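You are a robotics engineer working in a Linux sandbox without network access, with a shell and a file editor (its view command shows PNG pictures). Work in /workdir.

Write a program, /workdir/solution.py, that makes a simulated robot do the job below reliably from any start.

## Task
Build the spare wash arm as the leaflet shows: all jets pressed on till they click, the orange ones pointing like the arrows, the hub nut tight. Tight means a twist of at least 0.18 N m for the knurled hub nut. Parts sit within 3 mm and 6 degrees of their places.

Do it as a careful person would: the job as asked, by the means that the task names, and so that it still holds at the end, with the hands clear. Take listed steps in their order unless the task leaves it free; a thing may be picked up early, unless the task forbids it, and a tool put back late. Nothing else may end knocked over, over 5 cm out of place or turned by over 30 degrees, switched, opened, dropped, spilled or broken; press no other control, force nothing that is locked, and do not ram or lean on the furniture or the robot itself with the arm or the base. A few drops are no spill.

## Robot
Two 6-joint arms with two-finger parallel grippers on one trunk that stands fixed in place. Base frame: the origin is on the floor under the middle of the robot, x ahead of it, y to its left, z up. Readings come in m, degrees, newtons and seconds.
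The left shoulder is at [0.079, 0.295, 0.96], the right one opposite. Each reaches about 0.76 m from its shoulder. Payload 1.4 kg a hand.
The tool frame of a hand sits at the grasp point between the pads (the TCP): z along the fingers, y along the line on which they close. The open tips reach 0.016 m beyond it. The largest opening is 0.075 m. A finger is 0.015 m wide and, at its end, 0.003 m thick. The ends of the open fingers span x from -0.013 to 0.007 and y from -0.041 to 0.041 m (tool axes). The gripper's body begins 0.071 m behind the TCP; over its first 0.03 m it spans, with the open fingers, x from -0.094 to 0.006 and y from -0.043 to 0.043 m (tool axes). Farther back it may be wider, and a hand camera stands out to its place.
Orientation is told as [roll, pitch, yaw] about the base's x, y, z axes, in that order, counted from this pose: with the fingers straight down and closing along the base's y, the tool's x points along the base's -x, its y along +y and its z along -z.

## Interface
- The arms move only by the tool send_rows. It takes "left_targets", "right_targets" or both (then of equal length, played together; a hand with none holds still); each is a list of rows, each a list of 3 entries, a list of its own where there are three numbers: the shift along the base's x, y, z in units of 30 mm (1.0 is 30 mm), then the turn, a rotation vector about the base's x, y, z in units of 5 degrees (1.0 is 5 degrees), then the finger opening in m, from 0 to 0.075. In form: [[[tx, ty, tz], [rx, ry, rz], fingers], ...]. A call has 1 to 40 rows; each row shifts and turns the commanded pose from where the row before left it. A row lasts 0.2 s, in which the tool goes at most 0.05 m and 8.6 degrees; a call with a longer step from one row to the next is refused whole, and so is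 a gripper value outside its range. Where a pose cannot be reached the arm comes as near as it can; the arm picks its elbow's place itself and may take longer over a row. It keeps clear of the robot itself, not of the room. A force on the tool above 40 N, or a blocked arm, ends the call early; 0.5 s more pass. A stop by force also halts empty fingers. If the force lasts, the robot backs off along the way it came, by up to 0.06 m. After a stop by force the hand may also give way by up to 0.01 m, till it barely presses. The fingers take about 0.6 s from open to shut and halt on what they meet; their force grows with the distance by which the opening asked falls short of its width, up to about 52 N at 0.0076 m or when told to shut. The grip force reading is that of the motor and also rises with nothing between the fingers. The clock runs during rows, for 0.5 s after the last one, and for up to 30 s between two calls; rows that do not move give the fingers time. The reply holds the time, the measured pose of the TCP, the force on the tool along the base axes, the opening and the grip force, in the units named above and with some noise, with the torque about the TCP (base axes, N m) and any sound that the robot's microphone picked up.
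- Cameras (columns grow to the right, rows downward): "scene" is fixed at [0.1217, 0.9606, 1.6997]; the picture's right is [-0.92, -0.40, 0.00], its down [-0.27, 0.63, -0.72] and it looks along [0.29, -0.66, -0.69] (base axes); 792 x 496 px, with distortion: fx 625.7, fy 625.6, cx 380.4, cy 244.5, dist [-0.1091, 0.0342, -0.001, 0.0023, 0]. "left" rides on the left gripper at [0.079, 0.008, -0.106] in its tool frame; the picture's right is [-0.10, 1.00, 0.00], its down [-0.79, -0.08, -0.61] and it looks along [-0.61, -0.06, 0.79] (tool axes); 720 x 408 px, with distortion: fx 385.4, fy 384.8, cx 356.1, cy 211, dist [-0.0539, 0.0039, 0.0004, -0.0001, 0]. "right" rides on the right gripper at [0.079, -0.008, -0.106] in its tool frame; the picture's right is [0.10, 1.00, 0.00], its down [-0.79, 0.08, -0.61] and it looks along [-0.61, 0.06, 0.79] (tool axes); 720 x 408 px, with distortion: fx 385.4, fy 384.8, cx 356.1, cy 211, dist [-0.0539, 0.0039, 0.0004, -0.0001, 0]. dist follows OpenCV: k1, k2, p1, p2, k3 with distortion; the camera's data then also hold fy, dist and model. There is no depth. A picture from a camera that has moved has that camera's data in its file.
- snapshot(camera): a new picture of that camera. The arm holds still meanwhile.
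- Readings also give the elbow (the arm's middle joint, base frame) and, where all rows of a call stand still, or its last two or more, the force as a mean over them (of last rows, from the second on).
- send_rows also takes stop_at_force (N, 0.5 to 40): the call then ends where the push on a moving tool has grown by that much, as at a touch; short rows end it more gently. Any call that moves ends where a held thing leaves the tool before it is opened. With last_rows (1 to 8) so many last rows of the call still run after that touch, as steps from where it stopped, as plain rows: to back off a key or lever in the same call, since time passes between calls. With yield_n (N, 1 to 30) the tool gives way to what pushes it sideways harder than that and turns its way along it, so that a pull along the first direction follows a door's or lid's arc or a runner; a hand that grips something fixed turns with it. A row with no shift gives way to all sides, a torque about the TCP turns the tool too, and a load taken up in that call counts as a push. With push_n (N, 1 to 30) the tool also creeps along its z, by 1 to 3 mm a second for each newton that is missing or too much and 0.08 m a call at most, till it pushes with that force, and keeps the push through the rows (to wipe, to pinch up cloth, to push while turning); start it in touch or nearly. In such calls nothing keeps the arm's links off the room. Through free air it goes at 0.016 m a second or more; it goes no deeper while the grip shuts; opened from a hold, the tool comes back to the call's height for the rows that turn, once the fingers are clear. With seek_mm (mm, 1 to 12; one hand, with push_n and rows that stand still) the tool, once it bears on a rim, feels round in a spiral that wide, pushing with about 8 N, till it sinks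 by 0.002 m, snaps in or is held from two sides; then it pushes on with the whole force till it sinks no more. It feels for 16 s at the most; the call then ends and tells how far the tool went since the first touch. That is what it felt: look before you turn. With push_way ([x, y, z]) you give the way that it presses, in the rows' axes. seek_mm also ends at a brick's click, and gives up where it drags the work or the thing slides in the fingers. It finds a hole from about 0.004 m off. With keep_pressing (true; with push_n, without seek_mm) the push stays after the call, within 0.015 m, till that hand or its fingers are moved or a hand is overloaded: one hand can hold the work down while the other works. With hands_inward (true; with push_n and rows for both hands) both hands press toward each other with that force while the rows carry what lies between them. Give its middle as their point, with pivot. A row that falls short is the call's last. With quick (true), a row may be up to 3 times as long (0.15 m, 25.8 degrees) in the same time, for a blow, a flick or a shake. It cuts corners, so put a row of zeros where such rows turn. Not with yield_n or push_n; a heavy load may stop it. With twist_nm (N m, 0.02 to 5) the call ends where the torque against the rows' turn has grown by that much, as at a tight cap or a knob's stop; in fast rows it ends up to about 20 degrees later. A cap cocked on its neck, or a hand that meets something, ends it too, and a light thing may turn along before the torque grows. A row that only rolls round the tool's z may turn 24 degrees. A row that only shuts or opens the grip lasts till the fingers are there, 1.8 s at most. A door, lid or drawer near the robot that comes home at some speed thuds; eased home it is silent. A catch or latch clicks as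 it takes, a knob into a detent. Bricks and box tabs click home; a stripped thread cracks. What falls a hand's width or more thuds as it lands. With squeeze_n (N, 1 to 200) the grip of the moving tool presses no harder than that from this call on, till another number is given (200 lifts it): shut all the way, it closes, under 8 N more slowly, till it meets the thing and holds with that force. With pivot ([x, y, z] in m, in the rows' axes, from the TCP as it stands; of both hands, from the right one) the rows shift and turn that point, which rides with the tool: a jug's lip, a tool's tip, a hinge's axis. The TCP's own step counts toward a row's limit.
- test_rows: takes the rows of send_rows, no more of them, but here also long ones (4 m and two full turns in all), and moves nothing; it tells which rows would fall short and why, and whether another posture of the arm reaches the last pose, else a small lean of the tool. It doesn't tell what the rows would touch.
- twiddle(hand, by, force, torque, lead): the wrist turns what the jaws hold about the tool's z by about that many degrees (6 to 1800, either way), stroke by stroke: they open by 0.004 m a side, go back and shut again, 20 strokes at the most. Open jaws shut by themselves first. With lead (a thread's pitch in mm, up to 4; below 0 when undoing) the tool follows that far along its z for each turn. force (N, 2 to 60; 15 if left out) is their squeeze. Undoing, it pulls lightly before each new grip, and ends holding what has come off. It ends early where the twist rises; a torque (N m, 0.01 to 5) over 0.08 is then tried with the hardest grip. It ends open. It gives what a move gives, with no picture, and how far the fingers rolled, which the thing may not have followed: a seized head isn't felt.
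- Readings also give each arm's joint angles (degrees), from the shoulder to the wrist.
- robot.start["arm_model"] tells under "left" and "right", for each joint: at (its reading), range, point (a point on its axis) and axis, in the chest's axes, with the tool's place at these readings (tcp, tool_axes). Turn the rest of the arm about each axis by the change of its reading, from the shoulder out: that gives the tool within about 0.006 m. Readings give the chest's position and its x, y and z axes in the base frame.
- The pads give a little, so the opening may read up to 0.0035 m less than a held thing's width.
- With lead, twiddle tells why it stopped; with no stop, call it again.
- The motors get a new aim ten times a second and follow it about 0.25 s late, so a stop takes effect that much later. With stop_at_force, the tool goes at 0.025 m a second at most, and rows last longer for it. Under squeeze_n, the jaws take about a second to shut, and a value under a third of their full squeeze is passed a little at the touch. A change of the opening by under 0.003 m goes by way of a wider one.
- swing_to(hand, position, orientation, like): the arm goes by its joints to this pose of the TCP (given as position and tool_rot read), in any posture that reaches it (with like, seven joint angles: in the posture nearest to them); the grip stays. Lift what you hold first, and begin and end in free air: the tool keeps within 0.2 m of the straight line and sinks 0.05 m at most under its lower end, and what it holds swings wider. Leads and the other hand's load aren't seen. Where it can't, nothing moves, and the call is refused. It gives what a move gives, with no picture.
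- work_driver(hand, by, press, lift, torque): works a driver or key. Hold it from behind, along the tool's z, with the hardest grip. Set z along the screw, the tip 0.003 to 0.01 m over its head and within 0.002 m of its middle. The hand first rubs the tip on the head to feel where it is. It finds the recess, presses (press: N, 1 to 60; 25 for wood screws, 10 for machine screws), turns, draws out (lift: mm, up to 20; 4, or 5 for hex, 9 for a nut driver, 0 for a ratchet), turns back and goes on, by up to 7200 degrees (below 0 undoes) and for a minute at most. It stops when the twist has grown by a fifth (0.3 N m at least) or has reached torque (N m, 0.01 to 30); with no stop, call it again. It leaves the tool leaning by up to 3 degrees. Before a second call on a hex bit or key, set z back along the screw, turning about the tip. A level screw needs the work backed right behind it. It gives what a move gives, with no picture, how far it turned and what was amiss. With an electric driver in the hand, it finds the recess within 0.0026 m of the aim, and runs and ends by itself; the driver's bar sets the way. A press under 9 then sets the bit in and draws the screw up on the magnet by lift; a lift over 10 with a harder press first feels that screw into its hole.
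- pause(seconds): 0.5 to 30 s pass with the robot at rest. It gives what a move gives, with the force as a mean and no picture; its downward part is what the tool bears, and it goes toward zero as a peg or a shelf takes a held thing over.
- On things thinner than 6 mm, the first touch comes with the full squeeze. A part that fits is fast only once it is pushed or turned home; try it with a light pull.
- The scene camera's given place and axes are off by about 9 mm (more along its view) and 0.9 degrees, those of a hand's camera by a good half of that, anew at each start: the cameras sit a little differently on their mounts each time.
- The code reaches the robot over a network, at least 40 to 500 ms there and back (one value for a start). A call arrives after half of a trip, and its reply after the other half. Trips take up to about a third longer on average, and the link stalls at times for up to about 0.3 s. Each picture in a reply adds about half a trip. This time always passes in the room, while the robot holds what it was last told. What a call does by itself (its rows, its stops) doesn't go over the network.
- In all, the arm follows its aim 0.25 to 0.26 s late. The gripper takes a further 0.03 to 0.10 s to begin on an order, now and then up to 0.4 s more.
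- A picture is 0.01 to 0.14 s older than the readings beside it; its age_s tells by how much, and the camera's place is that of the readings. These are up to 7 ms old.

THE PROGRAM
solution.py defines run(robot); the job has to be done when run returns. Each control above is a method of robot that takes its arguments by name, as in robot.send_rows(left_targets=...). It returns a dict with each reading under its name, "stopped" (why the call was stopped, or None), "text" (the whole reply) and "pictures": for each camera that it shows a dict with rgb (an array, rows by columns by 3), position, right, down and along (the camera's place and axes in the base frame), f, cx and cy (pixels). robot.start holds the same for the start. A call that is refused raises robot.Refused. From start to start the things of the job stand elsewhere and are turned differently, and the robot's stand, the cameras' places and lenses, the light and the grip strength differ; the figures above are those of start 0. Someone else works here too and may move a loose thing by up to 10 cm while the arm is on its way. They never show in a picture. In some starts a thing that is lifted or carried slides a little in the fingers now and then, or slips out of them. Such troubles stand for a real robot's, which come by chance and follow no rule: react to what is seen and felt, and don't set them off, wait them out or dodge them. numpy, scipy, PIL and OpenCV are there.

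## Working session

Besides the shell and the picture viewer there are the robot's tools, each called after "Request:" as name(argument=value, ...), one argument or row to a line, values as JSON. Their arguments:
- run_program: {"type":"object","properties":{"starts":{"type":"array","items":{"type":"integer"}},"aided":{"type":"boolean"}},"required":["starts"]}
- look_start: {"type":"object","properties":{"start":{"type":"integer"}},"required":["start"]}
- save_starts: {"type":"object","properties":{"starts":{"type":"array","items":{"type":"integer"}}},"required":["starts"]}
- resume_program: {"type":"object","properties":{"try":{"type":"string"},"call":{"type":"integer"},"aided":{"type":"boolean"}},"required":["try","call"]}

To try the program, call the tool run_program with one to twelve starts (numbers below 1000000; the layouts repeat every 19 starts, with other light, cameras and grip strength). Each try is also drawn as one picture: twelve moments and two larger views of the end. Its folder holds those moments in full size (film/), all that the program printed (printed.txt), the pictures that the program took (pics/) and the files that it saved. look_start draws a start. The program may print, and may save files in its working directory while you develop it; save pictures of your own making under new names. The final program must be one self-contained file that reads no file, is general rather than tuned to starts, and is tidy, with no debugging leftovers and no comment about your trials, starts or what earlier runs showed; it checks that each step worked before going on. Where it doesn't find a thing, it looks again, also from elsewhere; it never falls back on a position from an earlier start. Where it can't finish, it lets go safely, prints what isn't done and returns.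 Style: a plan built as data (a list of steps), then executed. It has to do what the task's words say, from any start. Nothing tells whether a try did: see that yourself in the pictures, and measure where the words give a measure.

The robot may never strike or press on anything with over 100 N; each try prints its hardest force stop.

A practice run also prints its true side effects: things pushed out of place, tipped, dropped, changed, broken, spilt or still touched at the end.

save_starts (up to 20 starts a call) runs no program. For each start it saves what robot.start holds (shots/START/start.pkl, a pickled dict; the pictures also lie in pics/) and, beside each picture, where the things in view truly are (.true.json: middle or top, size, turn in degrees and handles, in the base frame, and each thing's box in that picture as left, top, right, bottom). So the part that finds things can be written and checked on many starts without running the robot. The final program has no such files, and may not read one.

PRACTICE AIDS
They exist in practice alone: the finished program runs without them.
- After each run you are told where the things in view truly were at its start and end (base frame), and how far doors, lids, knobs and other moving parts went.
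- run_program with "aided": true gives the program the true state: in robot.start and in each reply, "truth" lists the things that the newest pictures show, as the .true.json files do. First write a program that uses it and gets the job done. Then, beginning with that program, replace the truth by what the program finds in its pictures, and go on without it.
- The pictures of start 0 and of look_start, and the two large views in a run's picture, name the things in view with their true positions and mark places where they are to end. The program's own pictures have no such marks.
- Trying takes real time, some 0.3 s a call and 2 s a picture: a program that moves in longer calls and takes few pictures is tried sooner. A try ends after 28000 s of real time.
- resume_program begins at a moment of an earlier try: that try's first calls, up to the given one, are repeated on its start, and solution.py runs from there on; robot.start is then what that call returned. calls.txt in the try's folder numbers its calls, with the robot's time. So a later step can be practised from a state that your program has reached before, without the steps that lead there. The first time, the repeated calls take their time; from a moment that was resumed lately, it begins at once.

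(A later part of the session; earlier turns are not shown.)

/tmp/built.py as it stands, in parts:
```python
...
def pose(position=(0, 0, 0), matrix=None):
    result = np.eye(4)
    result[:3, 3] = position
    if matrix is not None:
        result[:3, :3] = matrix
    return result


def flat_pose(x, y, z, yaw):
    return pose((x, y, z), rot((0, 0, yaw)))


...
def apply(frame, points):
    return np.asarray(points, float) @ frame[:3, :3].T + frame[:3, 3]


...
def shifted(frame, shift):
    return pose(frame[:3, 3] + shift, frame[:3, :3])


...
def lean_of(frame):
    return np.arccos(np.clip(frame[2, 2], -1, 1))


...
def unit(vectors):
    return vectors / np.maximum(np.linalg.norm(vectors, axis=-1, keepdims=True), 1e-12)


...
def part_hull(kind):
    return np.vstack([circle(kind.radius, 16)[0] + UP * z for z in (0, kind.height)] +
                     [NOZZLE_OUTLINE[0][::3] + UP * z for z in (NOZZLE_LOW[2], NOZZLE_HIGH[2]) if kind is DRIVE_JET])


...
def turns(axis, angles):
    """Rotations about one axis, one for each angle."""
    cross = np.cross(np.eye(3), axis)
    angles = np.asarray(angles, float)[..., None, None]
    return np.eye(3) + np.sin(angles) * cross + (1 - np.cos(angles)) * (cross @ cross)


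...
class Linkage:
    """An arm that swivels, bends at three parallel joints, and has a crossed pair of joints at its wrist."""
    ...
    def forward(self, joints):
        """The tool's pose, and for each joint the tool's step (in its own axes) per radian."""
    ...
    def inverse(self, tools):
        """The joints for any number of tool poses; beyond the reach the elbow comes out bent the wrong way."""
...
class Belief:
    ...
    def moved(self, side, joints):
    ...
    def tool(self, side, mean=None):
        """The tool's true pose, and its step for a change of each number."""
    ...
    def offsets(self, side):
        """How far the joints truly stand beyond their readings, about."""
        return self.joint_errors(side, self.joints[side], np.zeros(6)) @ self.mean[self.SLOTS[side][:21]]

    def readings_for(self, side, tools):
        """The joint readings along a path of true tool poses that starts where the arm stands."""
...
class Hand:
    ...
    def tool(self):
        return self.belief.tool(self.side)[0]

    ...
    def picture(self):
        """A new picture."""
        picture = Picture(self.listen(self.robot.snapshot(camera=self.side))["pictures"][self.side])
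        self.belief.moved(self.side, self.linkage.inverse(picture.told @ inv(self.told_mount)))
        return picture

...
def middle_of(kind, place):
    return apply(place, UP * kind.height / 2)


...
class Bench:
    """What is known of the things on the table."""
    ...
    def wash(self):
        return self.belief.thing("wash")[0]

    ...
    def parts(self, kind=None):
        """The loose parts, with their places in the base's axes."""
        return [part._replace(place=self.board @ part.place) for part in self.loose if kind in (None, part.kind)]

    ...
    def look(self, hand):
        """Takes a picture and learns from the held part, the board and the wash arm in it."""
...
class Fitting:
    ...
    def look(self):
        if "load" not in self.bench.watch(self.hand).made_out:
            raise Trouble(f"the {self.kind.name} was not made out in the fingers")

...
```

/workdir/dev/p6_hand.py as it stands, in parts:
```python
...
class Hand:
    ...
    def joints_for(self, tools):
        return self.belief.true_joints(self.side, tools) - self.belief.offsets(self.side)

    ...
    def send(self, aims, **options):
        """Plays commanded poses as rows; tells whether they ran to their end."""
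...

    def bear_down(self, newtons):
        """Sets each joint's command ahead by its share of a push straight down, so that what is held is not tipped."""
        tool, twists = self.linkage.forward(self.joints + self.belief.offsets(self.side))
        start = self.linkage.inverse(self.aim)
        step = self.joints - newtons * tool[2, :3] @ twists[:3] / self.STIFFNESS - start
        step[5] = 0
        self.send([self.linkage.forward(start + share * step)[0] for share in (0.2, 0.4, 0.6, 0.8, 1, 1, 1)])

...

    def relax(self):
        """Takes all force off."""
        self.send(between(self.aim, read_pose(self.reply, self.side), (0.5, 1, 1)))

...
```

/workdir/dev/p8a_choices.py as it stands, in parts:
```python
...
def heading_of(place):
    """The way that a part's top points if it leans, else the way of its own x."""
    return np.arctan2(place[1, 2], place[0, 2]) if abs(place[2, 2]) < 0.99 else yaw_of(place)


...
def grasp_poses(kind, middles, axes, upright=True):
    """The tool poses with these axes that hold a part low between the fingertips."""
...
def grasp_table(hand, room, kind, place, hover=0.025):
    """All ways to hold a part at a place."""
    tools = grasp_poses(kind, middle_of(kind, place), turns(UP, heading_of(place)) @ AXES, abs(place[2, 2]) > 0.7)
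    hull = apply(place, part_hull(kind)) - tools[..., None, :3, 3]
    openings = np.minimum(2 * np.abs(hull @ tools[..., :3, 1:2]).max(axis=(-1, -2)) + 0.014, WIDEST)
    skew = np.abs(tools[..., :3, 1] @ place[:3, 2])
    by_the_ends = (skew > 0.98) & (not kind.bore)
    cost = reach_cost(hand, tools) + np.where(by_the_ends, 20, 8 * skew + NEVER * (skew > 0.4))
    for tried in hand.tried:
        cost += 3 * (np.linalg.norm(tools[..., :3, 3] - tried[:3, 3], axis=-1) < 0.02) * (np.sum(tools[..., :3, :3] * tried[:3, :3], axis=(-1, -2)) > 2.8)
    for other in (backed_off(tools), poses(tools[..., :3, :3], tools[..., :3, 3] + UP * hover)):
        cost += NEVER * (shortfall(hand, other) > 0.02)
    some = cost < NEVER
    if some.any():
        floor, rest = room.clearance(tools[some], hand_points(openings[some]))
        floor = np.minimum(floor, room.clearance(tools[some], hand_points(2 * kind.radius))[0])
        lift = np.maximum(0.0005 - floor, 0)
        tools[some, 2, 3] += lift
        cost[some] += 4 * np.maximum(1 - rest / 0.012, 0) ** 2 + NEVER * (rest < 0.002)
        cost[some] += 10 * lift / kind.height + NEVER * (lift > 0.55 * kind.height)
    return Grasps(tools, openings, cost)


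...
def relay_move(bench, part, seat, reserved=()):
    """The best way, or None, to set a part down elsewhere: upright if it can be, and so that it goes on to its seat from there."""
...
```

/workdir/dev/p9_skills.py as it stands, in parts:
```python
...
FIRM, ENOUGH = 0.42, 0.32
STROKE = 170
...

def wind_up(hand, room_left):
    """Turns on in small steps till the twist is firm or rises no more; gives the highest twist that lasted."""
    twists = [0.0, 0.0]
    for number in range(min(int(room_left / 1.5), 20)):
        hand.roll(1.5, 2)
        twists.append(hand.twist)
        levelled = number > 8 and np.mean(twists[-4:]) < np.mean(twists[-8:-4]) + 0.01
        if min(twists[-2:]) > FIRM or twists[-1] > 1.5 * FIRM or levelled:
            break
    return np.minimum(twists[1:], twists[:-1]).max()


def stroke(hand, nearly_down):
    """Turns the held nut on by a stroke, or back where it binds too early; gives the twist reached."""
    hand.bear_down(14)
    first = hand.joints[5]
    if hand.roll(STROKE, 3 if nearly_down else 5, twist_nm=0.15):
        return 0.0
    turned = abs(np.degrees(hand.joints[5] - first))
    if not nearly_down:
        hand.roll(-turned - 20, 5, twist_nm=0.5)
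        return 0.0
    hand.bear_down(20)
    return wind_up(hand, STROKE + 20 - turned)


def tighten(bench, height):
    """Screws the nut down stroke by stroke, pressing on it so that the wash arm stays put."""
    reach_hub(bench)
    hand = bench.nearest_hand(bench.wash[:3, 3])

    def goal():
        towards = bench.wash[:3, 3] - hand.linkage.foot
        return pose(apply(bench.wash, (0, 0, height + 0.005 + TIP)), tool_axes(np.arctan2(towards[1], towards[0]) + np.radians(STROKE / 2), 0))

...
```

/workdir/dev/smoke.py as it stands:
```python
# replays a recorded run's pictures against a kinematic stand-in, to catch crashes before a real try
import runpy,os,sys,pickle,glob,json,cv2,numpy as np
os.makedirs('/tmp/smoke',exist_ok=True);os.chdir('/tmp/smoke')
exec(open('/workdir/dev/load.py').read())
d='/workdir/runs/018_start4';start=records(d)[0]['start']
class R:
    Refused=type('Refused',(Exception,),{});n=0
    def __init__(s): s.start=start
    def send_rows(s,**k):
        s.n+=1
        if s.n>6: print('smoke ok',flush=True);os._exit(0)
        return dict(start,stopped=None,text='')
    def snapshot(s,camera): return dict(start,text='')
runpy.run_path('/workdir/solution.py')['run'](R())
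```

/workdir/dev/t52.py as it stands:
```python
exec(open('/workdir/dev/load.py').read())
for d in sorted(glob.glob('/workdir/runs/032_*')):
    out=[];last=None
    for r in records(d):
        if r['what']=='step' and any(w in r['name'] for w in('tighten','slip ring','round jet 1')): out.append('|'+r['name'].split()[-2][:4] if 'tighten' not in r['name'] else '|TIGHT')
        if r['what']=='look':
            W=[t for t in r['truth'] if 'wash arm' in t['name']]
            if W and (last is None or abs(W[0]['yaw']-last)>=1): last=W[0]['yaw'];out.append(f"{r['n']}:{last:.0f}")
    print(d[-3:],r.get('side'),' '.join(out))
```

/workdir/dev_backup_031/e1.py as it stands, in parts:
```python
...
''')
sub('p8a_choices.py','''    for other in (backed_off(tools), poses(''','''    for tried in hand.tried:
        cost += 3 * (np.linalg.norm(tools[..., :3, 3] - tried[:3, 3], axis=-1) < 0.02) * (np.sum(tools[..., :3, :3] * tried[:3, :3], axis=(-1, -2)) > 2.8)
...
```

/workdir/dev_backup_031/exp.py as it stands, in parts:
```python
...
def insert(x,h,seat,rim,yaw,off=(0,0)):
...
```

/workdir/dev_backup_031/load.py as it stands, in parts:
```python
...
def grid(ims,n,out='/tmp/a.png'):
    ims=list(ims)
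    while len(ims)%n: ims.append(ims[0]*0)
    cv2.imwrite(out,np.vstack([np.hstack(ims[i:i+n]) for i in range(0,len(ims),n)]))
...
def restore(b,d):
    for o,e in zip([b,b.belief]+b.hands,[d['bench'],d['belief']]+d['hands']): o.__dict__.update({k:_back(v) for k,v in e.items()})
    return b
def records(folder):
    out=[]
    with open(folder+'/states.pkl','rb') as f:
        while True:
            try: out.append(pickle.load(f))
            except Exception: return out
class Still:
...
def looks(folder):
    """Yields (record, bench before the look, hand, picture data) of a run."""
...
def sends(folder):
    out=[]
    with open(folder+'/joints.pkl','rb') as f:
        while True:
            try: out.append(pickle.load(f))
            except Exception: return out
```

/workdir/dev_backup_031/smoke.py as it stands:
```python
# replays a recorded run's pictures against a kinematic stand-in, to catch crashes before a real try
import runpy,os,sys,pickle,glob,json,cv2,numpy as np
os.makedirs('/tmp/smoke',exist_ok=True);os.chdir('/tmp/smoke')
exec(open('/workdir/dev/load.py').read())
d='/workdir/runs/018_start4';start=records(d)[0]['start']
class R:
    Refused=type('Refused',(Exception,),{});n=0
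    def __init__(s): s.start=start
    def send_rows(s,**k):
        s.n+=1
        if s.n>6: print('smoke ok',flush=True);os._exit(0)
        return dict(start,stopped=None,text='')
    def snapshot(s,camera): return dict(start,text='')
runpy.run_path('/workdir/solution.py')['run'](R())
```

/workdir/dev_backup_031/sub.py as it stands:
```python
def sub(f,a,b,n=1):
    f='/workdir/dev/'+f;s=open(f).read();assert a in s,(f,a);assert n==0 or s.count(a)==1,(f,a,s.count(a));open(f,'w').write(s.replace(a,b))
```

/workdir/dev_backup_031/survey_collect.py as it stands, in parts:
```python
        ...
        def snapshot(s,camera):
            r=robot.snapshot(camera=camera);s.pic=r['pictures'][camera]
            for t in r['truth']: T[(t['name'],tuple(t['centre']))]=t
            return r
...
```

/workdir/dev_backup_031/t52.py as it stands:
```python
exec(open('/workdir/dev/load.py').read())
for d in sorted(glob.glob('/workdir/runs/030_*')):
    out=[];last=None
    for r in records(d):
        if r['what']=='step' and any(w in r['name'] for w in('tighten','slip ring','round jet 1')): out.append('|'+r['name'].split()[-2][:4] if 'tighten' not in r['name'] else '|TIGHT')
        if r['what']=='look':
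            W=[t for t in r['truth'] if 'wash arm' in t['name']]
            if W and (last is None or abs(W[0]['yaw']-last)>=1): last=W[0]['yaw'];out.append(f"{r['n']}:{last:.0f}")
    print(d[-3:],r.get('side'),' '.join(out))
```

```bash
cd /workdir/dev; sed -i 's/032_/033_/' t52.py; python t52.py | cut -c1-200; grep -A200 "^tighten" /workdir/runs/033_start217/log.txt | grep -v "^      >" | tail -n 42 | cut -c1-130 | awk '/ st /{printf "%s:%s/%s/%s ", substr($3,1,4),$5,$7,$9; next}{print}'
```

```text
216 None 5:-90 65:-91 |jet 271:-90 |slip 384:-91 |TIGHT 397:-90 432:-89 462:-93
217 None 5:-90 |jet 164:-91 189:-90 242:-91 272:-90 |slip |TIGHT 423:-91 431:-98 444:-106 454:-118 464:-128 482:-127
218 None 7:-90 |jet |slip |TIGHT 327:-89 336:-94 354:-93
219 None 5:-90 |jet 197:-89 |slip |TIGHT 390:-90
220 None 5:-90 70:-91 |jet 314:-90 |slip |TIGHT 728:-91
221 None 5:-90 |jet 101:-91 |slip |TIGHT 385:-90 393:-91
222 None 5:-90 |jet |slip 356:-91 |TIGHT 366:-89 375:-90 385:-89 394:-88 407:-87 416:-86 433:-85
223 None 5:-90 54:-89 |jet 154:-90 206:-89 232:-90 302:-89 |slip |TIGHT 448:-91 513:-94
224 None 5:-90 |jet 204:-91 217:-90 |slip |TIGHT 401:-89
225 None 5:-90 56:-89 |jet 313:-90 |slip |TIGHT 435:-89 443:-90 471:-91
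226 None 5:-90 |jet |slip |TIGHT 433:-91 467:-93 480:-94
228 None 5:-90 |jet |slip |TIGHT 403:-89 441:-88 468:-87
tighten the hub nut [404 calls 670s cpu 76]
    inspect 406 hub nut [-0.29  0.02  0.44 -0.09  0.16  0.  ] 52.1 ['[0.0 0.0 61] y-20 T0']
bear:15.4/-0.02/83.2 roll:14.9/0.01/-74.2     inspect 415 hub nut [-0.41  0.19 -1.4   0.14  0.21 -0.  ] 52.6 ['[0.0 0.0 59] y171 T0']
bear:12.7/0.05/83.0 roll:15.7/0.01/-74.8     inspect 423 hub nut [-0.44  0.22 -1.41  0.17  0.22 -0.  ] 51.2 ['[0.0 0.0 58] y3 T0']
bear:13.1/-0.03/83.0 roll:14.2/0.0/-75.0     inspect 431 hub nut [-0.65  0.2  -1.61  0.41  0.11  0.  ] 49.7 ['[0.0 0.0 57] y200 T0']
bear:13.6/0.02/81.5 roll:14.2/0.0/-76.3     inspect 444 hub nut [-0.65  0.07 -1.15  0.06  0.16 -0.  ] 48.1 ['[0.0 0.0 55] y39 T0']
bear:14.2/-0.01/83.3 roll:15.2/0.01/-74.5       fit 454 wash 0.13 203 2.7
    inspect 454 hub nut [-0.86 -0.07 -1.69  0.21  0.17  0.  ] 47.0 ['[0.0 0.0 54] y243 T0']
bear:12.5/0.01/83.2 roll:14.6/0.05/-74.6     inspect 464 hub nut [-0.66 -0.07 -1.06  0.03  0.21 -0.  ] 45.3 ['[0.0 -0.0 53] y83 T0']
bear:13.4/-0.06/83.0 roll:-1.8/-0.03/-16.1 bear:19.9/-0.06/-16.2 roll:22.1/0.06/-16.3 roll:21.0/0.13/-17.0 roll:19.2/0.18/-17.9 roll:20.7/0.23/-18.9 roll:20.6/0.29/-20.0 roll:20.6/0.36/-20.9 roll:22.2/0.4/-22.0 roll:20.9/0.43/-23.1 roll:21.5/0.55/-24.1     wind 0.43
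    inspect 482 hub nut [-0.01  0.22 -0.91  0.32 -0.19 -0.  ] 44.2 ['[-0.0 0.0 52] y-33 T0']
take the hands away [482 calls 898s cpu 95]
```

```bash
cd /workdir/runs/033_start220; grep -v "^        \|look_at\|inspect\|^      fit" log.txt | grep -A26 "^put on the slip ring" | cut -c1-190; ls *.jpg; cd /workdir/dev; python - <<'EOF'
exec(open('/workdir/dev/load.py').read())
last=None
for r in records('/workdir/runs/033_start220'):
    if r['what']=='look':
        for t in r['truth']:
            if 'slip' in t['name']:
                k=(tuple(np.round(t['centre'],3)),t['tilt'])
                if k!=last: print(r['n'],k)
                last=k
EOF
```

```text
put on the slip ring [314 calls 624s cpu 57]
    ends 317 slip ring leaning 0.90 [629.33 245.64 748.44] h93 -> slip ring leaning 0.93 [629.83 246.57 748.33] h93
  pick 317 left slip ring leaning 0.93 [629.83 246.57 748.33] h93 cost 9.4 y-57 t35 -> y-10 t15 [572.46 203.11 749.99]
  TROUBLE 324 the fingers missed the slip ring
  TROUBLE 332 the slip ring does not lie as noted
  TROUBLE 394 no slip ring was found
  TROUBLE 455 no slip ring was found
  TROUBLE 516 no slip ring was found
  TROUBLE 577 no slip ring was found
      > 600 heard: thud
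  pick 601 left slip ring flat 0.92 [476.64 154.12 750.49] h0 cost 4.1 y-20 t35 -> y-48 t35 False
    width 0.0386
      look 612 [ 0.49  1.94 79.12  0.03  0.24 60.  ] true ['[0.0 1.0 100] y39 T179']
      look 614 [-1.64 -0.7  54.92  0.03  0.17 60.02] true ['[-2.0 -1.0 75] y39 T179']
      look 617 [ 1.48  1.3  51.44 -0.34 -0.17 60.57] true ['[1.0 1.0 72] y40 T180']
    lined 618 [-0.55 -0.77 44.74 -0.57  0.82 60.48] inhand [ 0.31 -0.03 -0.22 -0.1   0.36 -0.  ]
    pressed True [ 0.6  -1.85 -0.76] y-48 t37 60.6 F 5.6
put on the bearing collar [634 calls 1314s cpu 175]
  pick 634 right bearing collar flat 0.85 [ 530.71 -394.75  742.19] h0 cost 0.6 y-10 t5 -> y22 t5 False
    width 0.0505
      look 644 [ -0.31  -0.35  62.31   0.05   0.24 120.03] true ['[0.0 -1.0 93] y117 T0']
      look 646 [  0.42  -0.16  46.74  -0.37   0.23 120.15] true ['[1.0 -1.0 78] y117 T1']
      look 649 [  0.09   0.06  39.49  -0.79   0.63 119.83] true ['[1.0 -1.0 71] y116 T1']
    lined 649 [  0.09   0.06  39.49  -0.79   0.63 119.83] inhand [ 0.4   0.01  0.23 -0.08 -0.43 -0.  ]
    pressed True [ 0.74  0.5  -0.89] y21 t4 119.8 F 4.5
put on the hub seal [658 calls 1363s cpu 179]
  pick 658 right hub seal flat 0.82 [ 651.95 -278.16  750.39] h-0 cost 3.7 y-0 t30 -> y21 t30 False
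o0324_trouble.jpg
o0332_trouble.jpg
o0394_trouble.jpg
o0455_trouble.jpg
o0516_trouble.jpg
o0577_trouble.jpg
5 ((np.float64(0.639), np.float64(0.233), np.float64(0.751)), 23)
80 ((np.float64(0.639), np.float64(0.233), np.float64(0.751)), 22)
329 ((np.float64(0.293), np.float64(0.381), np.float64(0.966)), 61)
332 ((np.float64(0.587), np.float64(0.263), np.float64(0.874)), 66)
336 ((np.float64(0.294), np.float64(0.382), np.float64(0.965)), 60)
338 ((np.float64(0.293), np.float64(0.382), np.float64(0.965)), 60)
347 ((np.float64(0.478), np.float64(0.32), np.float64(0.927)), 60)
349 ((np.float64(0.466), np.float64(0.129), np.float64(0.925)), 60)
351 ((np.float64(0.567), np.float64(0.281), np.float64(0.918)), 64)
353 ((np.float64(0.547), np.float64(0.1), np.float64(0.901)), 67)
355 ((np.float64(0.466), np.float64(0.128), np.float64(0.926)), 60)
357 ((np.float64(0.5), np.float64(0.21), np.float64(0.923)), 62)
359 ((np.float64(0.547), np.float64(0.101), np.float64(0.903)), 67)
361 ((np.float64(0.462), np.float64(0.011), np.float64(0.91)), 65)
363 ((np.float64(0.571), np.float64(0.283), np.float64(0.918)), 63)
365 ((np.float64(0.583), np.float64(0.004), np.float64(0.883)), 71)
367 ((np.float64(0.624), np.float64(0.202), np.float64(0.894)), 69)
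369 ((np.float64(0.477), np.float64(0.322), np.float64(0.93)), 59)
371 ((np.float64(0.484), np.float64(0.406), np.float64(0.927)), 59)
373 ((np.float64(0.575), np.float64(0.413), np.float64(0.911)), 65)
376 ((np.float64(0.295), np.float64(0.381), np.float64(0.964)), 59)
378 ((np.float64(0.294), np.float64(0.381), np.float64(0.964)), 59)
390 ((np.float64(0.293), np.float64(0.381), np.float64(0.964)), 59)
403 ((np.float64(0.293), np.float64(0.382), np.float64(0.964)), 59)
408 ((np.float64(0.478), np.float64(0.321), np.float64(0.928)), 59)
410 ((np.float64(0.467), np.float64(0.128), np.float64(0.924)), 59)
412 ((np.float64(0.57), np.float64(0.283), np.float64(0.918)), 62)
414 ((np.float64(0.548), np.float64(0.101), np.float64(0.903)), 66)
416 ((np.float64(0.467), np.float64(0.127), np.float64(0.925)), 59)
418 ((np.float64(0.501), np.float64(0.212), np.float64(0.925)), 61)
420 ((np.float64(0.552), np.float64(0.099), np.float64(0.902)), 66)
422 ((np.float64(0.461), np.float64(0.012), np.float64(0.909)), 64)
424 ((np.float64(0.569), np.float64(0.283), np.float64(0.919)), 63)
426 ((np.float64(0.583), np.float64(0.004), np.float64(0.883)), 70)
428 ((np.float64(0.625), np.float64(0.202), np.float64(0.894)), 68)
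430 ((np.float64(0.476), np.float64(0.32), np.float64(0.929)), 59)
432 ((np.float64(0.486), np.float64(0.407), np.float64(0.927)), 59)
434 ((np.float64(0.574), np.float64(0.412), np.float64(0.912)), 64)
437 ((np.float64(0.293), np.float64(0.381), np.float64(0.966)), 59)
439 ((np.float64(0.293), np.float64(0.381), np.float64(0.965)), 59)
441 ((np.float64(0.292), np.float64(0.381), np.float64(0.965)), 59)
458 ((np.float64(0.292), np.float64(0.382), np.float64(0.966)), 59)
464 ((np.float64(0.291), np.float64(0.382), np.float64(0.966)), 59)
469 ((np.float64(0.477), np.float64(0.321), np.float64(0.928)), 59)
471 ((np.float64(0.468), np.float64(0.128), np.float64(0.925)), 59)
473 ((np.float64(0.571), np.float64(0.282), np.float64(0.918)), 62)
475 ((np.float64(0.545), np.float64(0.1), np.float64(0.903)), 66)
477 ((np.float64(0.468), np.float64(0.128), np.float64(0.927)), 59)
479 ((np.float64(0.502), np.float64(0.21), np.float64(0.925)), 61)
481 ((np.float64(0.55), np.float64(0.098), np.float64(0.904)), 66)
483 ((np.float64(0.461), np.float64(0.01), np.float64(0.91)), 64)
485 ((np.float64(0.57), np.float64(0.281), np.float64(0.918)), 62)
487 ((np.float64(0.581), np.float64(0.006), np.float64(0.882)), 70)
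489 ((np.float64(0.625), np.float64(0.201), np.float64(0.896)), 68)
491 ((np.float64(0.476), np.float64(0.32), np.float64(0.931)), 59)
493 ((np.float64(0.483), np.float64(0.406), np.float64(0.929)), 59)
495 ((np.float64(0.576), np.float64(0.413), np.float64(0.915)), 64)
498 ((np.float64(0.294), np.float64(0.379), np.float64(0.963)), 59)
500 ((np.float64(0.294), np.float64(0.38), np.float64(0.963)), 59)
510 ((np.float64(0.293), np.float64(0.38), np.float64(0.963)), 59)
530 ((np.float64(0.477), np.float64(0.322), np.float64(0.927)), 59)
532 ((np.float64(0.466), np.float64(0.129), np.float64(0.924)), 59)
534 ((np.float64(0.571), np.float64(0.283), np.float64(0.911)), 62)
536 ((np.float64(0.547), np.float64(0.1), np.float64(0.905)), 65)
538 ((np.float64(0.466), np.float64(0.128), np.float64(0.927)), 59)
540 ((np.float64(0.503), np.float64(0.211), np.float64(0.926)), 61)
542 ((np.float64(0.549), np.float64(0.098), np.float64(0.903)), 65)
544 ((np.float64(0.459), np.float64(0.012), np.float64(0.91)), 63)
546 ((np.float64(0.566), np.float64(0.282), np.float64(0.919)), 62)
548 ((np.float64(0.583), np.float64(0.005), np.float64(0.885)), 70)
550 ((np.float64(0.626), np.float64(0.201), np.float64(0.894)), 67)
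552 ((np.float64(0.476), np.float64(0.32), np.float64(0.931)), 59)
554 ((np.float64(0.487), np.float64(0.407), np.float64(0.928)), 59)
556 ((np.float64(0.573), np.float64(0.414), np.float64(0.912)), 64)
559 ((np.float64(0.293), np.float64(0.381), np.float64(0.965)), 59)
567 ((np.float64(0.292), np.float64(0.381), np.float64(0.965)), 59)
588 ((np.float64(0.291), np.float64(0.381), np.float64(0.965)), 59)
591 ((np.float64(0.478), np.float64(0.321), np.float64(0.927)), 59)
593 ((np.float64(0.466), np.float64(0.127), np.float64(0.925)), 59)
595 ((np.float64(0.566), np.float64(0.283), np.float64(0.918)), 62)
597 ((np.float64(0.547), np.float64(0.1), np.float64(0.904)), 65)
599 ((np.float64(0.466), np.float64(0.126), np.float64(0.926)), 59)
601 ((np.float64(0.487), np.float64(0.142), np.float64(0.752)), 180)
612 ((np.float64(0.485), np.float64(-0.149), np.float64(0.848)), 179)
614 ((np.float64(0.483), np.float64(-0.147), np.float64(0.823)), 179)
617 ((np.float64(0.485), np.float64(-0.15), np.float64(0.82)), 180)
634 ((np.float64(0.485), np.float64(-0.15), np.float64(0.768)), 180)
728 ((np.float64(0.484), np.float64(-0.149), np.float64(0.768)), 180)
738 ((np.float64(0.485), np.float64(-0.149), np.float64(0.768)), 180)
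747 ((np.float64(0.484), np.float64(-0.149), np.float64(0.768)), 180)
757 ((np.float64(0.484), np.float64(-0.148), np.float64(0.768)), 180)
767 ((np.float64(0.483), np.float64(-0.147), np.float64(0.768)), 180)
776 ((np.float64(0.483), np.float64(-0.146), np.float64(0.768)), 180)
792 ((np.float64(0.484), np.float64(-0.146), np.float64(0.768)), 180)
```

```bash
cd /workdir/dev; python - <<'EOF'
exec(open('/workdir/dev/load.py').read())
ims=[]
for r,get in looks('/workdir/runs/033_start220'):
    if r['n'] in(317,319,321,332):
        b,h=get();ims.append(np.ascontiguousarray(h.robot.snapshot(camera=h.side)['pictures'][h.side]['rgb'][...,::-1]));print(r['n'],r['side'],r['caller'])
grid(ims,2)
for s in sends('/workdir/runs/033_start220'):
    if 320<=s['n']<=328: print(s['n'],s['caller'][-3:],s['F'])
EOF
grep -n "^      > 3[12][0-9]" /workdir/runs/033_start220/log.txt | cut -c1-200; sed -n 320,328p /workdir/runs/033_start220/calls.txt
```

```text
317 left ['fetch', 'relay', 'look_closely']
319 left ['carry_over', 'pick', 'aim_again']
321 left ['carry_over', 'pick', 'aim_again']
332 left ['fetch', 'relay', 'look_closely']
320 ['line', 'follow', 'lead'] [-5.3, 0.5, -0.4]
322 ['line', 'follow', 'lead'] [-0.9, -0.8, -0.4]
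323 ['carry_over', 'pick', 'grip'] [-0.2, 1.8, 2.3]
324 ['carry_over', 'pick', 'grip'] [0.4, 0.3, 1.6]
325 ['attempt', 'recover', 'relax'] [-1.9, 0.6, -0.4]
326 ['line', 'follow', 'lead'] [-1.0, 0.3, -1.3]
327 ['go', 'follow', 'lead'] [0.2, 0.9, 0.1]
328 ['go', 'follow', 'lead'] [-3.2, -1.1, 0.5]
320 643.5 s send_rows
321 643.8 s snapshot
322 646.7 s send_rows
323 648.5 s send_rows
324 650.2 s send_rows
325 651.7 s send_rows
326 654.4 s send_rows
327 659.0 s send_rows
328 662.9 s send_rows
```

View /tmp/a.png

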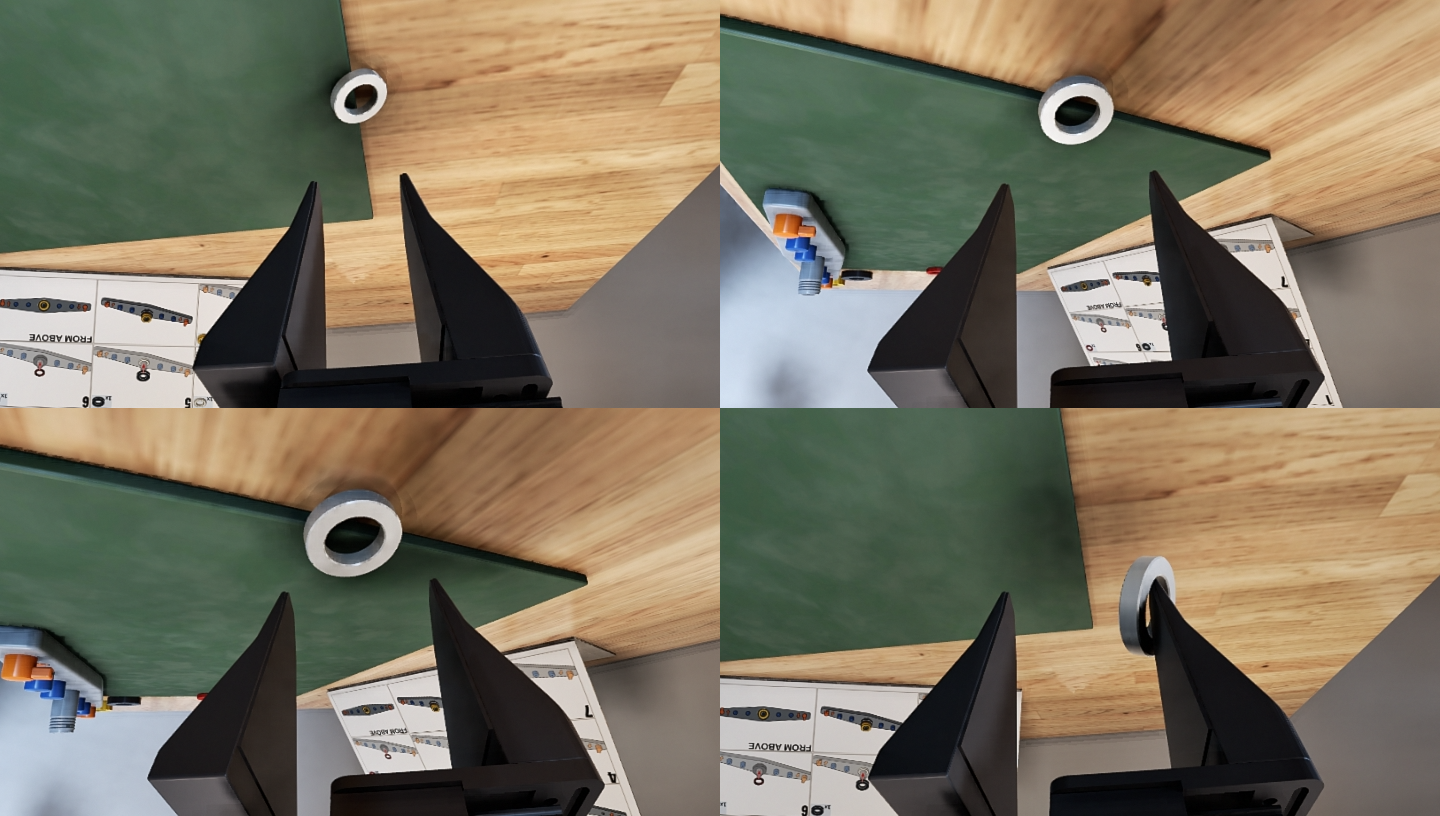

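```bash
cd /workdir/dev; cat > t61.py <<'EOF'
exec(open('/workdir/dev/load.py').read())
for name in sys.argv[1:]:
    d=glob.glob('/workdir/runs/'+name)[0];print(name)
    LK=[(r,get) for r,get in looks(d) if 'measure_nut' in r['caller']]
    S=sends(d)
    for (r,get),(r2,_) in zip(LK,LK[1:]):
        b,h=get();h.picture();b.look(h)
        W=[[t for t in q['truth'] if 'wash arm' in t['name']] for q in (r,r2)]
        ss=[s for s in S if r['n']<s['n']<r2['n']];out=f"{r['n']} {h.side[0]} dyaw {W[1][0]['yaw']-W[0][0]['yaw']:.0f} dxy {(np.array(W[1][0]['centre'])-W[0][0]['centre'])[:2]*1e3}" if W[0] and W[1] else ''
        for s in ss:
            c=s['caller'][-1]
            if c=='lead': b.belief.moved(h.side,s['after']);t=h.tool;pre=f" tilt {np.degrees(t[:2,2])} off {(apply(t,UP*TIP)-b.wash[:3,3])[:2]*1e3}"
            if c=='bear_down' and s['caller'][-2]=='stroke' and 'bear' not in out: out+=pre+f" bear T{np.array(s['T'])[:2]} F{np.array(s['F'])[:2]}"
            if c=='roll' and s['caller'][-2]=='stroke': b.belief.moved(h.side,s['after']);out+=f" roll T{np.array(s['T'])[:2]} F{np.array(s['F'])[:2]} tilt {np.degrees(h.tool[:2,2])}"
        print(out)
EOF
python t61.py 033_start217 033_start219 033_start222 2>&1 | sed 's/  */ /g' | cut -c1-200
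```

```text
033_start217
406 l dyaw 0 dxy [1. 0.] tilt [0.22 0.09] off [1. 0.27] bear T[-0.09 0.01] F[ 2.8 -0.3] roll T[-0.27 -0.33] F[-1.2 -3. ] tilt [0.09 3. ]
415 l dyaw -1 dxy [1. 0.] tilt [-0.06 0.21] off [ 0.64 -0.09] bear T[-0.11 -0.08] F[-1.4 0.3] roll T[-0.36 -0.34] F[-2.3 -2.6] tilt [-0.32 3.29]
423 l dyaw -7 dxy [1. 5.] tilt [-0. 0.19] off [-0.66 0.24] bear T[-0.04 0.24] F[ 1.8 -0.3] roll T[-0.33 -0.32] F[-0.2 -2. ] tilt [-0.32 3.39]
431 l dyaw -8 dxy [1. 6.] tilt [-0.41 -2. ] off [ 0.02 -0.74] bear T[-0.23 -0.19] F[ 0.7 -0.6] roll T[-0.36 -0.33] F[-1.5 -1.5] tilt [-0.89 2.08]
444 l dyaw -12 dxy [3. 7.] tilt [-0.3 -0.07] off [0.03 0.51] bear T[-0.19 -0.1 ] F[-1.5 0.1] roll T[-0.39 -0.26] F[-1.6 -1.7] tilt [-0.45 3.29]
454 l dyaw -10 dxy [3. 6.] tilt [0.01 0.15] off [-0.13 0.66] bear T[-0.21 -0.07] F[-1.3 -0.2] roll T[-0.37 -0.23] F[-1.4 -1.7] tilt [-0.35 3.58]
464 l dyaw 1 dxy [0. 1.] tilt [ 0.03 -0.05] off [2.13 6.4 ] bear T[0. 0.37] F[ 2.8 -0.5] roll T[ 0.06 -0.01] F[ 0.2 -0.3] tilt [-0.35 0.23]
033_start219
313 l dyaw 0 dxy [0. 1.] tilt [-0.31 -0.3 ] off [-0.52 -0.72] bear T[-0.06 0.03] F[-1.6 0.7] roll T[-0.23 -0.29] F[-1.6 -2.5] tilt [0.84 2.4 ]
322 l dyaw 0 dxy [-4. 1.] tilt [-0.57 -1.19] off [-0.74 -0.52] bear T[-0.14 -0.06] F[-1.2 -0.6] roll T[-0.28 0. ] F[-0.8 -2.5] tilt [-0.27 0.68]
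331 l dyaw 0 dxy [0. 0.] tilt [0.73 0.14] off [1.33 0.39] bear T[-0.12 -0.2 ] F[-0.2 -0.2] roll T[-0.1 0.42] F[ 0.4 -1. ] tilt [0.95 2.42]
341 l dyaw 0 dxy [0. 1.] tilt [-0.08 -0.04] off [-0.22 -0.68] bear T[-0.32 -0.22] F[-2.9 0.8] roll T[-0.3 -0.2] F[-1.9 -3.1] tilt [0.82 2.23]
350 l dyaw 0 dxy [1. 0.] tilt [1.12 2.18] off [ 1.29 -0.34] bear T[-0.04 -0.02] F[ 0.5 -1.2] roll T[-0.26 -0.09] F[-1.3 -2.8] tilt [2.27 4.74]
362 l dyaw 0 dxy [0. 0.] tilt [0.45 1.45] off [-0.41 0.91] bear T[0.02 0.27] F[ 0.5 -1.3] roll T[-0.22 -0.1 ] F[-0.3 -3.1] tilt [1.43 4.03]
373 l dyaw -1 dxy [0. 1.] tilt [-0.08 -0.04] off [-0.02 -0.23] bear T[-0.19 -0.17] F[-1.2 0.4] roll T[0.04 0.02] F[ 1. -0.7] tilt [ 0.41 -0.33]
033_start222
358 l dyaw 2 dxy [0. 1.] tilt [-0.31 0.12] off [0.05 0.3 ] bear T[-0.06 0.03] F[ 0.6 -0.8] roll T[-0.12 0.23] F[ 0.1 -3.4] tilt [0.51 2.03]
366 l dyaw -1 dxy [-1. 1.] tilt [0.06 0.28] off [-0.36 -0.03] bear T[-0.12 0.04] F[-0.8 -0.1] roll T[-0.38 -0.29] F[-1. -3.1] tilt [0.5 2.44]
375 l dyaw 1 dxy [0. 1.] tilt [0.61 1.49] off [0.44 0.95] bear T[-0.07 -0.05] F[-2.2 0.2] roll T[-0.21 -0.16] F[-1.3 -3.7] tilt [1.28 3.52]
385 l dyaw 1 dxy [0. 1.] tilt [0.06 0.14] off [0.82 0. ] bear T[-0.14 -0.15] F[ 0.3 -0.3] roll T[-0.25 0.31] F[-1.6 -3.6] tilt [0.41 1.77]
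394 l dyaw 1 dxy [0. 1.] tilt [0.37 1.31] off [0.73 1.85] bear T[-0.23 0. ] F[-1.4 1.3] roll T[-0.31 -0.06] F[-1.9 -3.1] tilt [0.96 3.17]
407 l dyaw 1 dxy [0. 2.] tilt [-0.16 0.11] off [0.12 0.03] bear T[0.07 0.18] F[ 1.1 -0.9] roll T[-0.18 -0.06] F[-1.4 -3. ] tilt [0.88 2.58]
416 l dyaw 1 dxy [ 0. -1.] tilt [0.03 0.07] off [ 0.97 -0.43] bear T[-0.22 -0.27] F[-1.3 -0.1] roll T[-0.03 -0.05] F[ 1.7 -1.3] tilt [ 0.57 -0.16]
```

```bash
cd /workdir/dev; cat > t62.py <<'EOF'
exec(open('/workdir/dev/load.py').read())
np.set_printoptions(formatter={'float':'{:5.1f}'.format})
for name in sys.argv[1:]:
    d=glob.glob('/workdir/runs/'+name)[0];print(name);st=records(d)[0]['start']
    L={s:Linkage(st,s) for s in('left','right')};C={s:L[s].tool.copy() for s in L};k=0
    for s in sends(d):
        l=L[s['side']];a0=l.forward(s['aim0'])[0];a1=l.forward(s['aims'][-1])[0];c=C[s['side']];c0=c
        c=pose(c[:3,3]+a1[:3,3]-a0[:3,3],a1[:3,:3]@a0[:3,:3].T@c[:3,:3])
        if not s['whole']: c=l.forward(s['after'])[0]
        C[s['side']]=c
        if ('stroke' in s['caller'] and s['caller'][-1] in('roll','bear_down') and (k:=k+1)<5) or (s['n']%60==0):
            D=np.degrees;print(s['n'],s['side'][0],s['caller'][-1][:4],'C-aim',D(l.inverse(c)-s['aims'][-1]),'aim-q',D(s['aims'][-1]-s['after']),'dq',D(s['after']-s['before']))
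EOF
python t62.py 033_start217 033_start223
```

```text
033_start217
120 l lead C-aim [  0.2  -0.5   0.5  -0.4   0.2   0.4] aim-q [ -0.1   1.4  -0.1  -0.0  -0.1   0.0] dq [  0.1   0.8   0.1  -1.0   0.1  -0.0]
180 l lead C-aim [  0.1  -0.8   1.2  -0.5   0.1   0.2] aim-q [  0.1   1.1  -0.0  -0.3   0.1   0.5] dq [ -0.1   1.0   0.0  -0.5  -0.1   0.0]
240 l grip C-aim [  0.1  -0.5   0.5  -0.3  -0.0   0.2] aim-q [ -0.0   0.1   0.1  -0.1  -0.0  -0.0] dq [  0.0   0.0  -0.0   0.0   0.0   0.0]
300 l grip C-aim [  0.3  -0.0   0.1  -0.1   0.2   0.2] aim-q [ -0.1  -0.0  -0.0   0.0  -0.0  -0.1] dq [ -0.0  -0.0  -0.0   0.0  -0.0  -0.0]
410 l bear C-aim [  0.1  -0.1  -0.1   0.3   0.1   0.3] aim-q [ -0.1   4.3   2.0  -0.4   4.5  -0.1] dq [  0.1   0.1   0.4  -0.3   0.5   0.0]
411 l roll C-aim [  0.0  -0.4   0.6  -0.3  -0.1   0.1] aim-q [ -1.0   4.5   2.6  -1.6   0.4  -1.9] dq [ 11.7   2.0  -2.8   2.1   2.9 -157.4]
418 l bear C-aim [  0.1  -0.1   0.0   0.2   0.1   0.0] aim-q [  0.0   4.3   2.2  -0.9   4.5  -0.2] dq [ -0.0   0.2   0.2  -0.2   0.5  -0.3]
419 l roll C-aim [  0.0  -0.3   0.3  -0.1  -0.1  -0.0] aim-q [ -1.0   4.5   2.5  -1.8   0.2  -1.7] dq [ 11.8   1.8  -2.3   1.8   3.0 -157.8]
420 l rela C-aim [  0.0  -0.3   0.2  -0.0  -0.1  -0.0] aim-q [ -0.3   0.3  -0.0   0.0   0.0  -0.2] dq [  0.3  -0.3   0.0  -0.0  -0.0   0.2]
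480 l grip C-aim [  0.0  -0.0  -0.0  -0.0  -0.0   0.0] aim-q [  0.2   0.6  -0.7   0.6  -0.2  -0.1] dq [ -0.0  -0.0   0.3  -0.5   0.0  -0.0]
033_start223
120 l lean C-aim [  0.1  -0.0  -0.5   0.2   0.1  -0.0] aim-q [  0.0   1.5   0.2  -0.7   0.1   0.4] dq [ -0.0  -0.1   0.2  -0.1  -0.0  -0.0]
240 r lead C-aim [  0.1  -0.3  -0.5   0.3  -0.0   0.4] aim-q [  0.2  -0.8  -0.0  -0.1  -0.0  -0.7] dq [ -0.2  -0.5   0.0   0.1   0.0   0.2]
300 l grip C-aim [  0.1  -0.1  -0.5   0.3   0.1  -0.0] aim-q [  0.1  -0.2   0.2  -0.2  -0.0   0.1] dq [  0.0  -0.0   0.1   0.1   0.1   0.0]
360 r lean C-aim [  0.0  -0.2   0.1  -0.6   0.0   0.2] aim-q [  0.0   0.4   0.1  -0.7  -0.1   0.2] dq [  0.0  -0.1   0.1  -0.2  -0.0   0.0]
420 r lead C-aim [ -0.0  -0.2   0.3  -0.2  -0.0   0.2] aim-q [  0.3  -0.5  -0.2   0.4   0.3   0.3] dq [ 31.8 -15.3  12.4   2.7   0.4   2.2]
443 r bear C-aim [ -0.2  -0.2  -0.1  -0.0  -0.2  -0.2] aim-q [  0.0   4.2   2.2  -0.9  -4.2  -0.2] dq [ -0.0   0.2   0.1  -0.1  -0.4  -0.1]
444 r roll C-aim [  0.0   0.4  -1.3   1.1   0.3  -0.0] aim-q [  0.5   3.3   4.1  -2.3   0.3   1.3] dq [-11.4   2.6  -3.2   1.9  -3.1 157.8]
451 r bear C-aim [ -0.2  -0.3   0.4  -0.2  -0.2  -0.5] aim-q [  0.0   4.4   1.9  -0.6  -4.6  -0.3] dq [ -0.0  -0.0   0.4  -0.3  -0.4  -0.0]
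452 r roll C-aim [ -0.1   0.1  -0.3   0.4   0.2  -0.3] aim-q [  0.7   4.2   2.8  -1.3  -0.5   1.2] dq [-11.6   1.4  -1.4   0.9  -2.7 157.6]
480 r rela C-aim [  0.0   1.3  -3.5   3.1   0.4  -0.2] aim-q [  0.1  -0.4   2.6  -2.7  -0.4   0.1] dq [ -0.1   0.4  -2.6   2.7   0.4  -0.1]
```

```bash
cd /workdir/dev; cat > /tmp/e4.py <<'EOF'
import sys,re;sys.path.insert(0,'/workdir/dev')
from sub import sub
s=open('/workdir/dev/p6_hand.py').read()
a=s.index('    def bear_down(');b=s.index('    def relax(')
s=s[:a]+'''    def wring(self, start, degrees, newtons, **options):
        """Turns the fingertips clockwise from a true pose, row by row to these angles and with these pushes.

        Each joint's command runs ahead by its share of a push straight down, so that what is held is not tipped.
        Tells whether the turn went all the way.
        """
        degrees, newtons = np.broadcast_arrays(degrees, newtons)
        tips, aims = apply(start, UP * TIP), []
        tools = [flat_pose(*tips, -angle) @ shifted(start, -tips) for angle in np.radians(degrees)]
        for joints, push in zip(self.belief.readings_for(self.side, tools), newtons):
            tool, twists = self.linkage.forward(joints + self.belief.offsets(self.side))
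            aims.append(self.linkage.forward(joints - push * tool[2, :3] @ twists[:3] / self.STIFFNESS)[0])
        return self.send(aims + aims[-1:], **options)

'''+s[b:]
open('/workdir/dev/p6_hand.py','w').write(s)
s=open('/workdir/dev/p9_skills.py').read()
a=s.index('def wind_up(');b=s.index('def tighten(')
s=s[:a]+'''def wind_up(hand, room_left):
    """Turns on in small steps till the twist is firm or rises no more; gives the highest twist that lasted."""
    start, twists = hand.tool, [0.0, 0.0]
    hand.wring(start, 0, np.linspace(4, 20, 5))
    for angle in np.arange(1.5, min(room_left, 30), 1.5):
        hand.wring(start, [angle], 20)
        twists.append(hand.twist)
        levelled = angle > 14 and np.mean(twists[-4:]) < np.mean(twists[-8:-4]) + 0.01
        if min(twists[-2:]) > FIRM or twists[-1] > 1.5 * FIRM or levelled:
            break
    return np.minimum(twists[1:], twists[:-1]).max()


def stroke(hand, nearly_down):
    """Turns the held nut on by a stroke, or back where it binds too early; gives the twist reached."""
    start = hand.tool
    hand.wring(start, 0, np.linspace(3, 15, 5))
    if hand.wring(start, np.linspace(0, STROKE, 58 if nearly_down else 35)[1:], 15, twist_nm=0.15):
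        return 0.0
    turned = np.degrees(gap(start, hand.tool)[5])
    if nearly_down:
        return wind_up(hand, STROKE + 20 - turned)
    hand.wring(start, np.arange(turned, -20, -5), 8, twist_nm=0.5)
    return 0.0


'''+s[b:]
open('/workdir/dev/p9_skills.py','w').write(s)
sub('p8a_choices.py','''    tools = grasp_poses(kind, middle_of(kind, place), turns(UP, heading_of(place)) @ AXES, abs(place[2, 2]) > 0.7)
    hull = apply(place, part_hull(kind)) - tools[..., None, :3, 3]
    openings = np.minimum(2 * np.abs(hull @ tools[..., :3, 1:2]).max(axis=(-1, -2)) + 0.014, WIDEST)
''','''    lean = np.cross(UP, place[:3, 2]) * bool(kind.bore)  # a thin ring flips over unless the fingers lean with it
    frame = pose(middle_of(kind, place), rot(unit(lean) * lean_of(place)))
    tools = frame @ grasp_poses(kind, np.zeros(3), turns(UP, heading_of(place)) @ AXES, kind.bore or abs(place[2, 2]) > 0.7)
    hull = apply(place, part_hull(kind)) - tools[..., None, :3, 3]
    openings = np.minimum(2 * np.abs(hull @ tools[..., :3, 1:2]).max(axis=(-1, -2)) + 0.014 + 0.015 * np.linalg.norm(lean), WIDEST)
''')
EOF
python /tmp/e4.py; grep -n "\.roll(\|bear_down" p*.py | grep -v np.roll; cat > t63.py <<'EOF'
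exec(open('/workdir/dev/load.py').read())
# every leaning ring met in the recorded runs: what would be planned now
for d in sorted(glob.glob('/workdir/runs/03[023]_*')):
    seen=set()
    for r in records(d):
        if r['what']!='step' or not r['name'].startswith(('bring the pegs','put on')): continue
        b=restore(Bench(Still(records(d)[0]['start'])),r['state'])
        for p in b.parts():
            if p.kind.bore and p.stance!='flat' and (r['name'].endswith(p.kind.name)):
                m=relay_move(b,p,b.wash@pose(UP*DECK))
                if not m: print(d[-12:],p.kind.name,'NONE');continue
                end=pose(matrix=m.end_axes)@inv(m.tool)@p.place
                print(d[-12:],p.kind.name,(p.place[:3,3]*1e3).round(),'lean',round(np.degrees(lean_of(p.place))),m.hand.side,round(m.cost,1),'z',m.tool[:3,2],'y.z',round(m.tool[2,1],2),'tips',(apply(inv(p.place)@m.tool,FINGER_PAD[:2])[:,2]*1e3).round(1),'open',round(m.opening,3),'endlean',round(np.degrees(lean_of(end))),'q',np.degrees(m.hand.joints_for(m.tool)).round())
EOF
python t63.py
```

```text
030_start191 hub nut [ 352. -316.  754.] lean 20 right 0.7 z [ 0.23  0.27 -0.94] y.z 0.34 tips [0.8 1.8] open 0.06 endlean 0 q [-16.  26. 129.  16.  73.  13.]
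030_start197 hub seal [ 392. -282.  750.] lean 26 right 1.8 z [ 0.29 -0.06 -0.96] y.z -0.15 tips [2.8 0.8] open 0.057 endlean 0 q [  8.  26. 127.  10.  96. -10.]
030_start203 hub nut [ 314. -223.  749.] lean 18 right 1.2 z [ 0.04  0.21 -0.98] y.z 0.2 tips [2.8 0.8] open 0.06 endlean 0 q [  8.  25. 130.  23.  79.  -3.]
030_start206 hub nut [ 588. -274.  749.] lean 19 right 3.4 z [ 0.17  0.03 -0.98] y.z 0.17 tips [0.8 4.7] open 0.061 endlean 0 q [-3. 67. 52. 52. 88. 60.]
030_start211 bearing collar [514. 297. 750.] lean 17 left 3.3 z [ 0.03 -0.23 -0.97] y.z -0.19 tips [0.8 1.8] open 0.069 endlean 0 q [-7. 62. 64. 53. 75. 38.]
032_start197 hub seal [ 392. -282.  750.] lean 26 right 1.8 z [ 0.23 -0.13 -0.96] y.z -0.22 tips [3.8 0.8] open 0.058 endlean 0 q [ 11.  29. 122.  16. 101. -16.]
032_start211 bearing collar [514. 296. 749.] lean 16 left 3.2 z [ 0.11 -0.18 -0.98] y.z -0.21 tips [0.8 2.8] open 0.07 endlean 0 q [-6. 57. 72. 44. 77. 29.]
033_start216 hub seal [ 392. -280.  749.] lean 26 right 1.7 z [ 0.28 -0.05 -0.96] y.z -0.15 tips [2.8 0.8] open 0.057 endlean 0 q [  8.  26. 126.  10.  96. -11.]
033_start219 hub nut [ 380. -236.  748.] lean 19 right 2.3 z [-0.09  0.2  -0.98] y.z 0.21 tips [2.8 0.9] open 0.06 endlean 0 q [  9.  39. 105.  39.  77. -39.]
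033_start220 slip ring [629. 246. 748.] lean 22 left 5.5 z [ 0.32  0.04 -0.95] y.z -0.25 tips [1.3 7. ] open 0.06 endlean 0 q [ 4. 69. 47. 43. 93. 61.]
033_start222 hub nut [ 311. -221.  750.] lean 18 right 1.2 z [-0.05  0.27 -0.96] y.z 0.27 tips [1.8 0.8] open 0.06 endlean 0 q [  8.  28. 126.  29.  75. -18.]
033_start225 hub nut [ 586. -276.  750.] lean 20 right 3.4 z [ 0.17  0.04 -0.98] y.z 0.17 tips [0.8 4.7] open 0.061 endlean 0 q [-3. 67. 53. 51. 88. 59.]
033_start228 slip ring [564. 327. 745.] lean 17 left 0.8 z [ 0.2  -0.12 -0.97] y.z -0.22 tips [0.8 3.8] open 0.058 endlean 0 q [-9. 64. 58. 52. 82. 32.]
```

```bash
cd /workdir/dev; python build.py; python smoke.py; python - <<'EOF'
exec(open('/workdir/dev/load.py').read())
# dry run of a stroke against a stand-in that reports the hand at rest
d='/workdir/runs/033_start217';r,get=[x for x in looks(d) if x[0]['n']==415][0];b,h=get()
s=[s for s in sends(d) if s['n']==417][0];b.belief.moved(h.side,s['after']);h.aim=h.linkage.forward(s['after'])[0]
sent=[]
h.send=lambda aims,**k:(sent.append(np.degrees(h.linkage.inverse(np.array(aims))-h.joints)),False)[1]
print(stroke(h,True));print(sent[0][-1]);print(sent[1][::8]);print(len(sent),sent[-1][-1])
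EOF
```

```text
unused []
undefined ['trouble']
2231 lines; longest 154
smoke ok
0.0
[ 0.01  4.72  2.5  -1.15  5.42  0.04]
[[   0.11    5.3     1.4    -0.92    5.38   -2.92]
 [   1.32    9.91   -7.37    1.19    4.62  -25.79]
 [   2.94   13.81  -14.9     3.31    3.22  -48.03]
 [   4.94   15.99  -19.14    4.55    1.41  -69.89]
 [   7.04   15.49  -18.29    4.15   -0.55  -91.65]
 [   8.96   12.65  -12.78    2.25   -2.42 -113.59]
 [  10.44    8.42   -4.67   -0.15   -3.92 -135.97]
 [  11.21    3.77    4.15   -2.26   -4.81 -159.06]]
13 [  0.69   9.23  -2.26  -0.72   6.75 -14.52]
```

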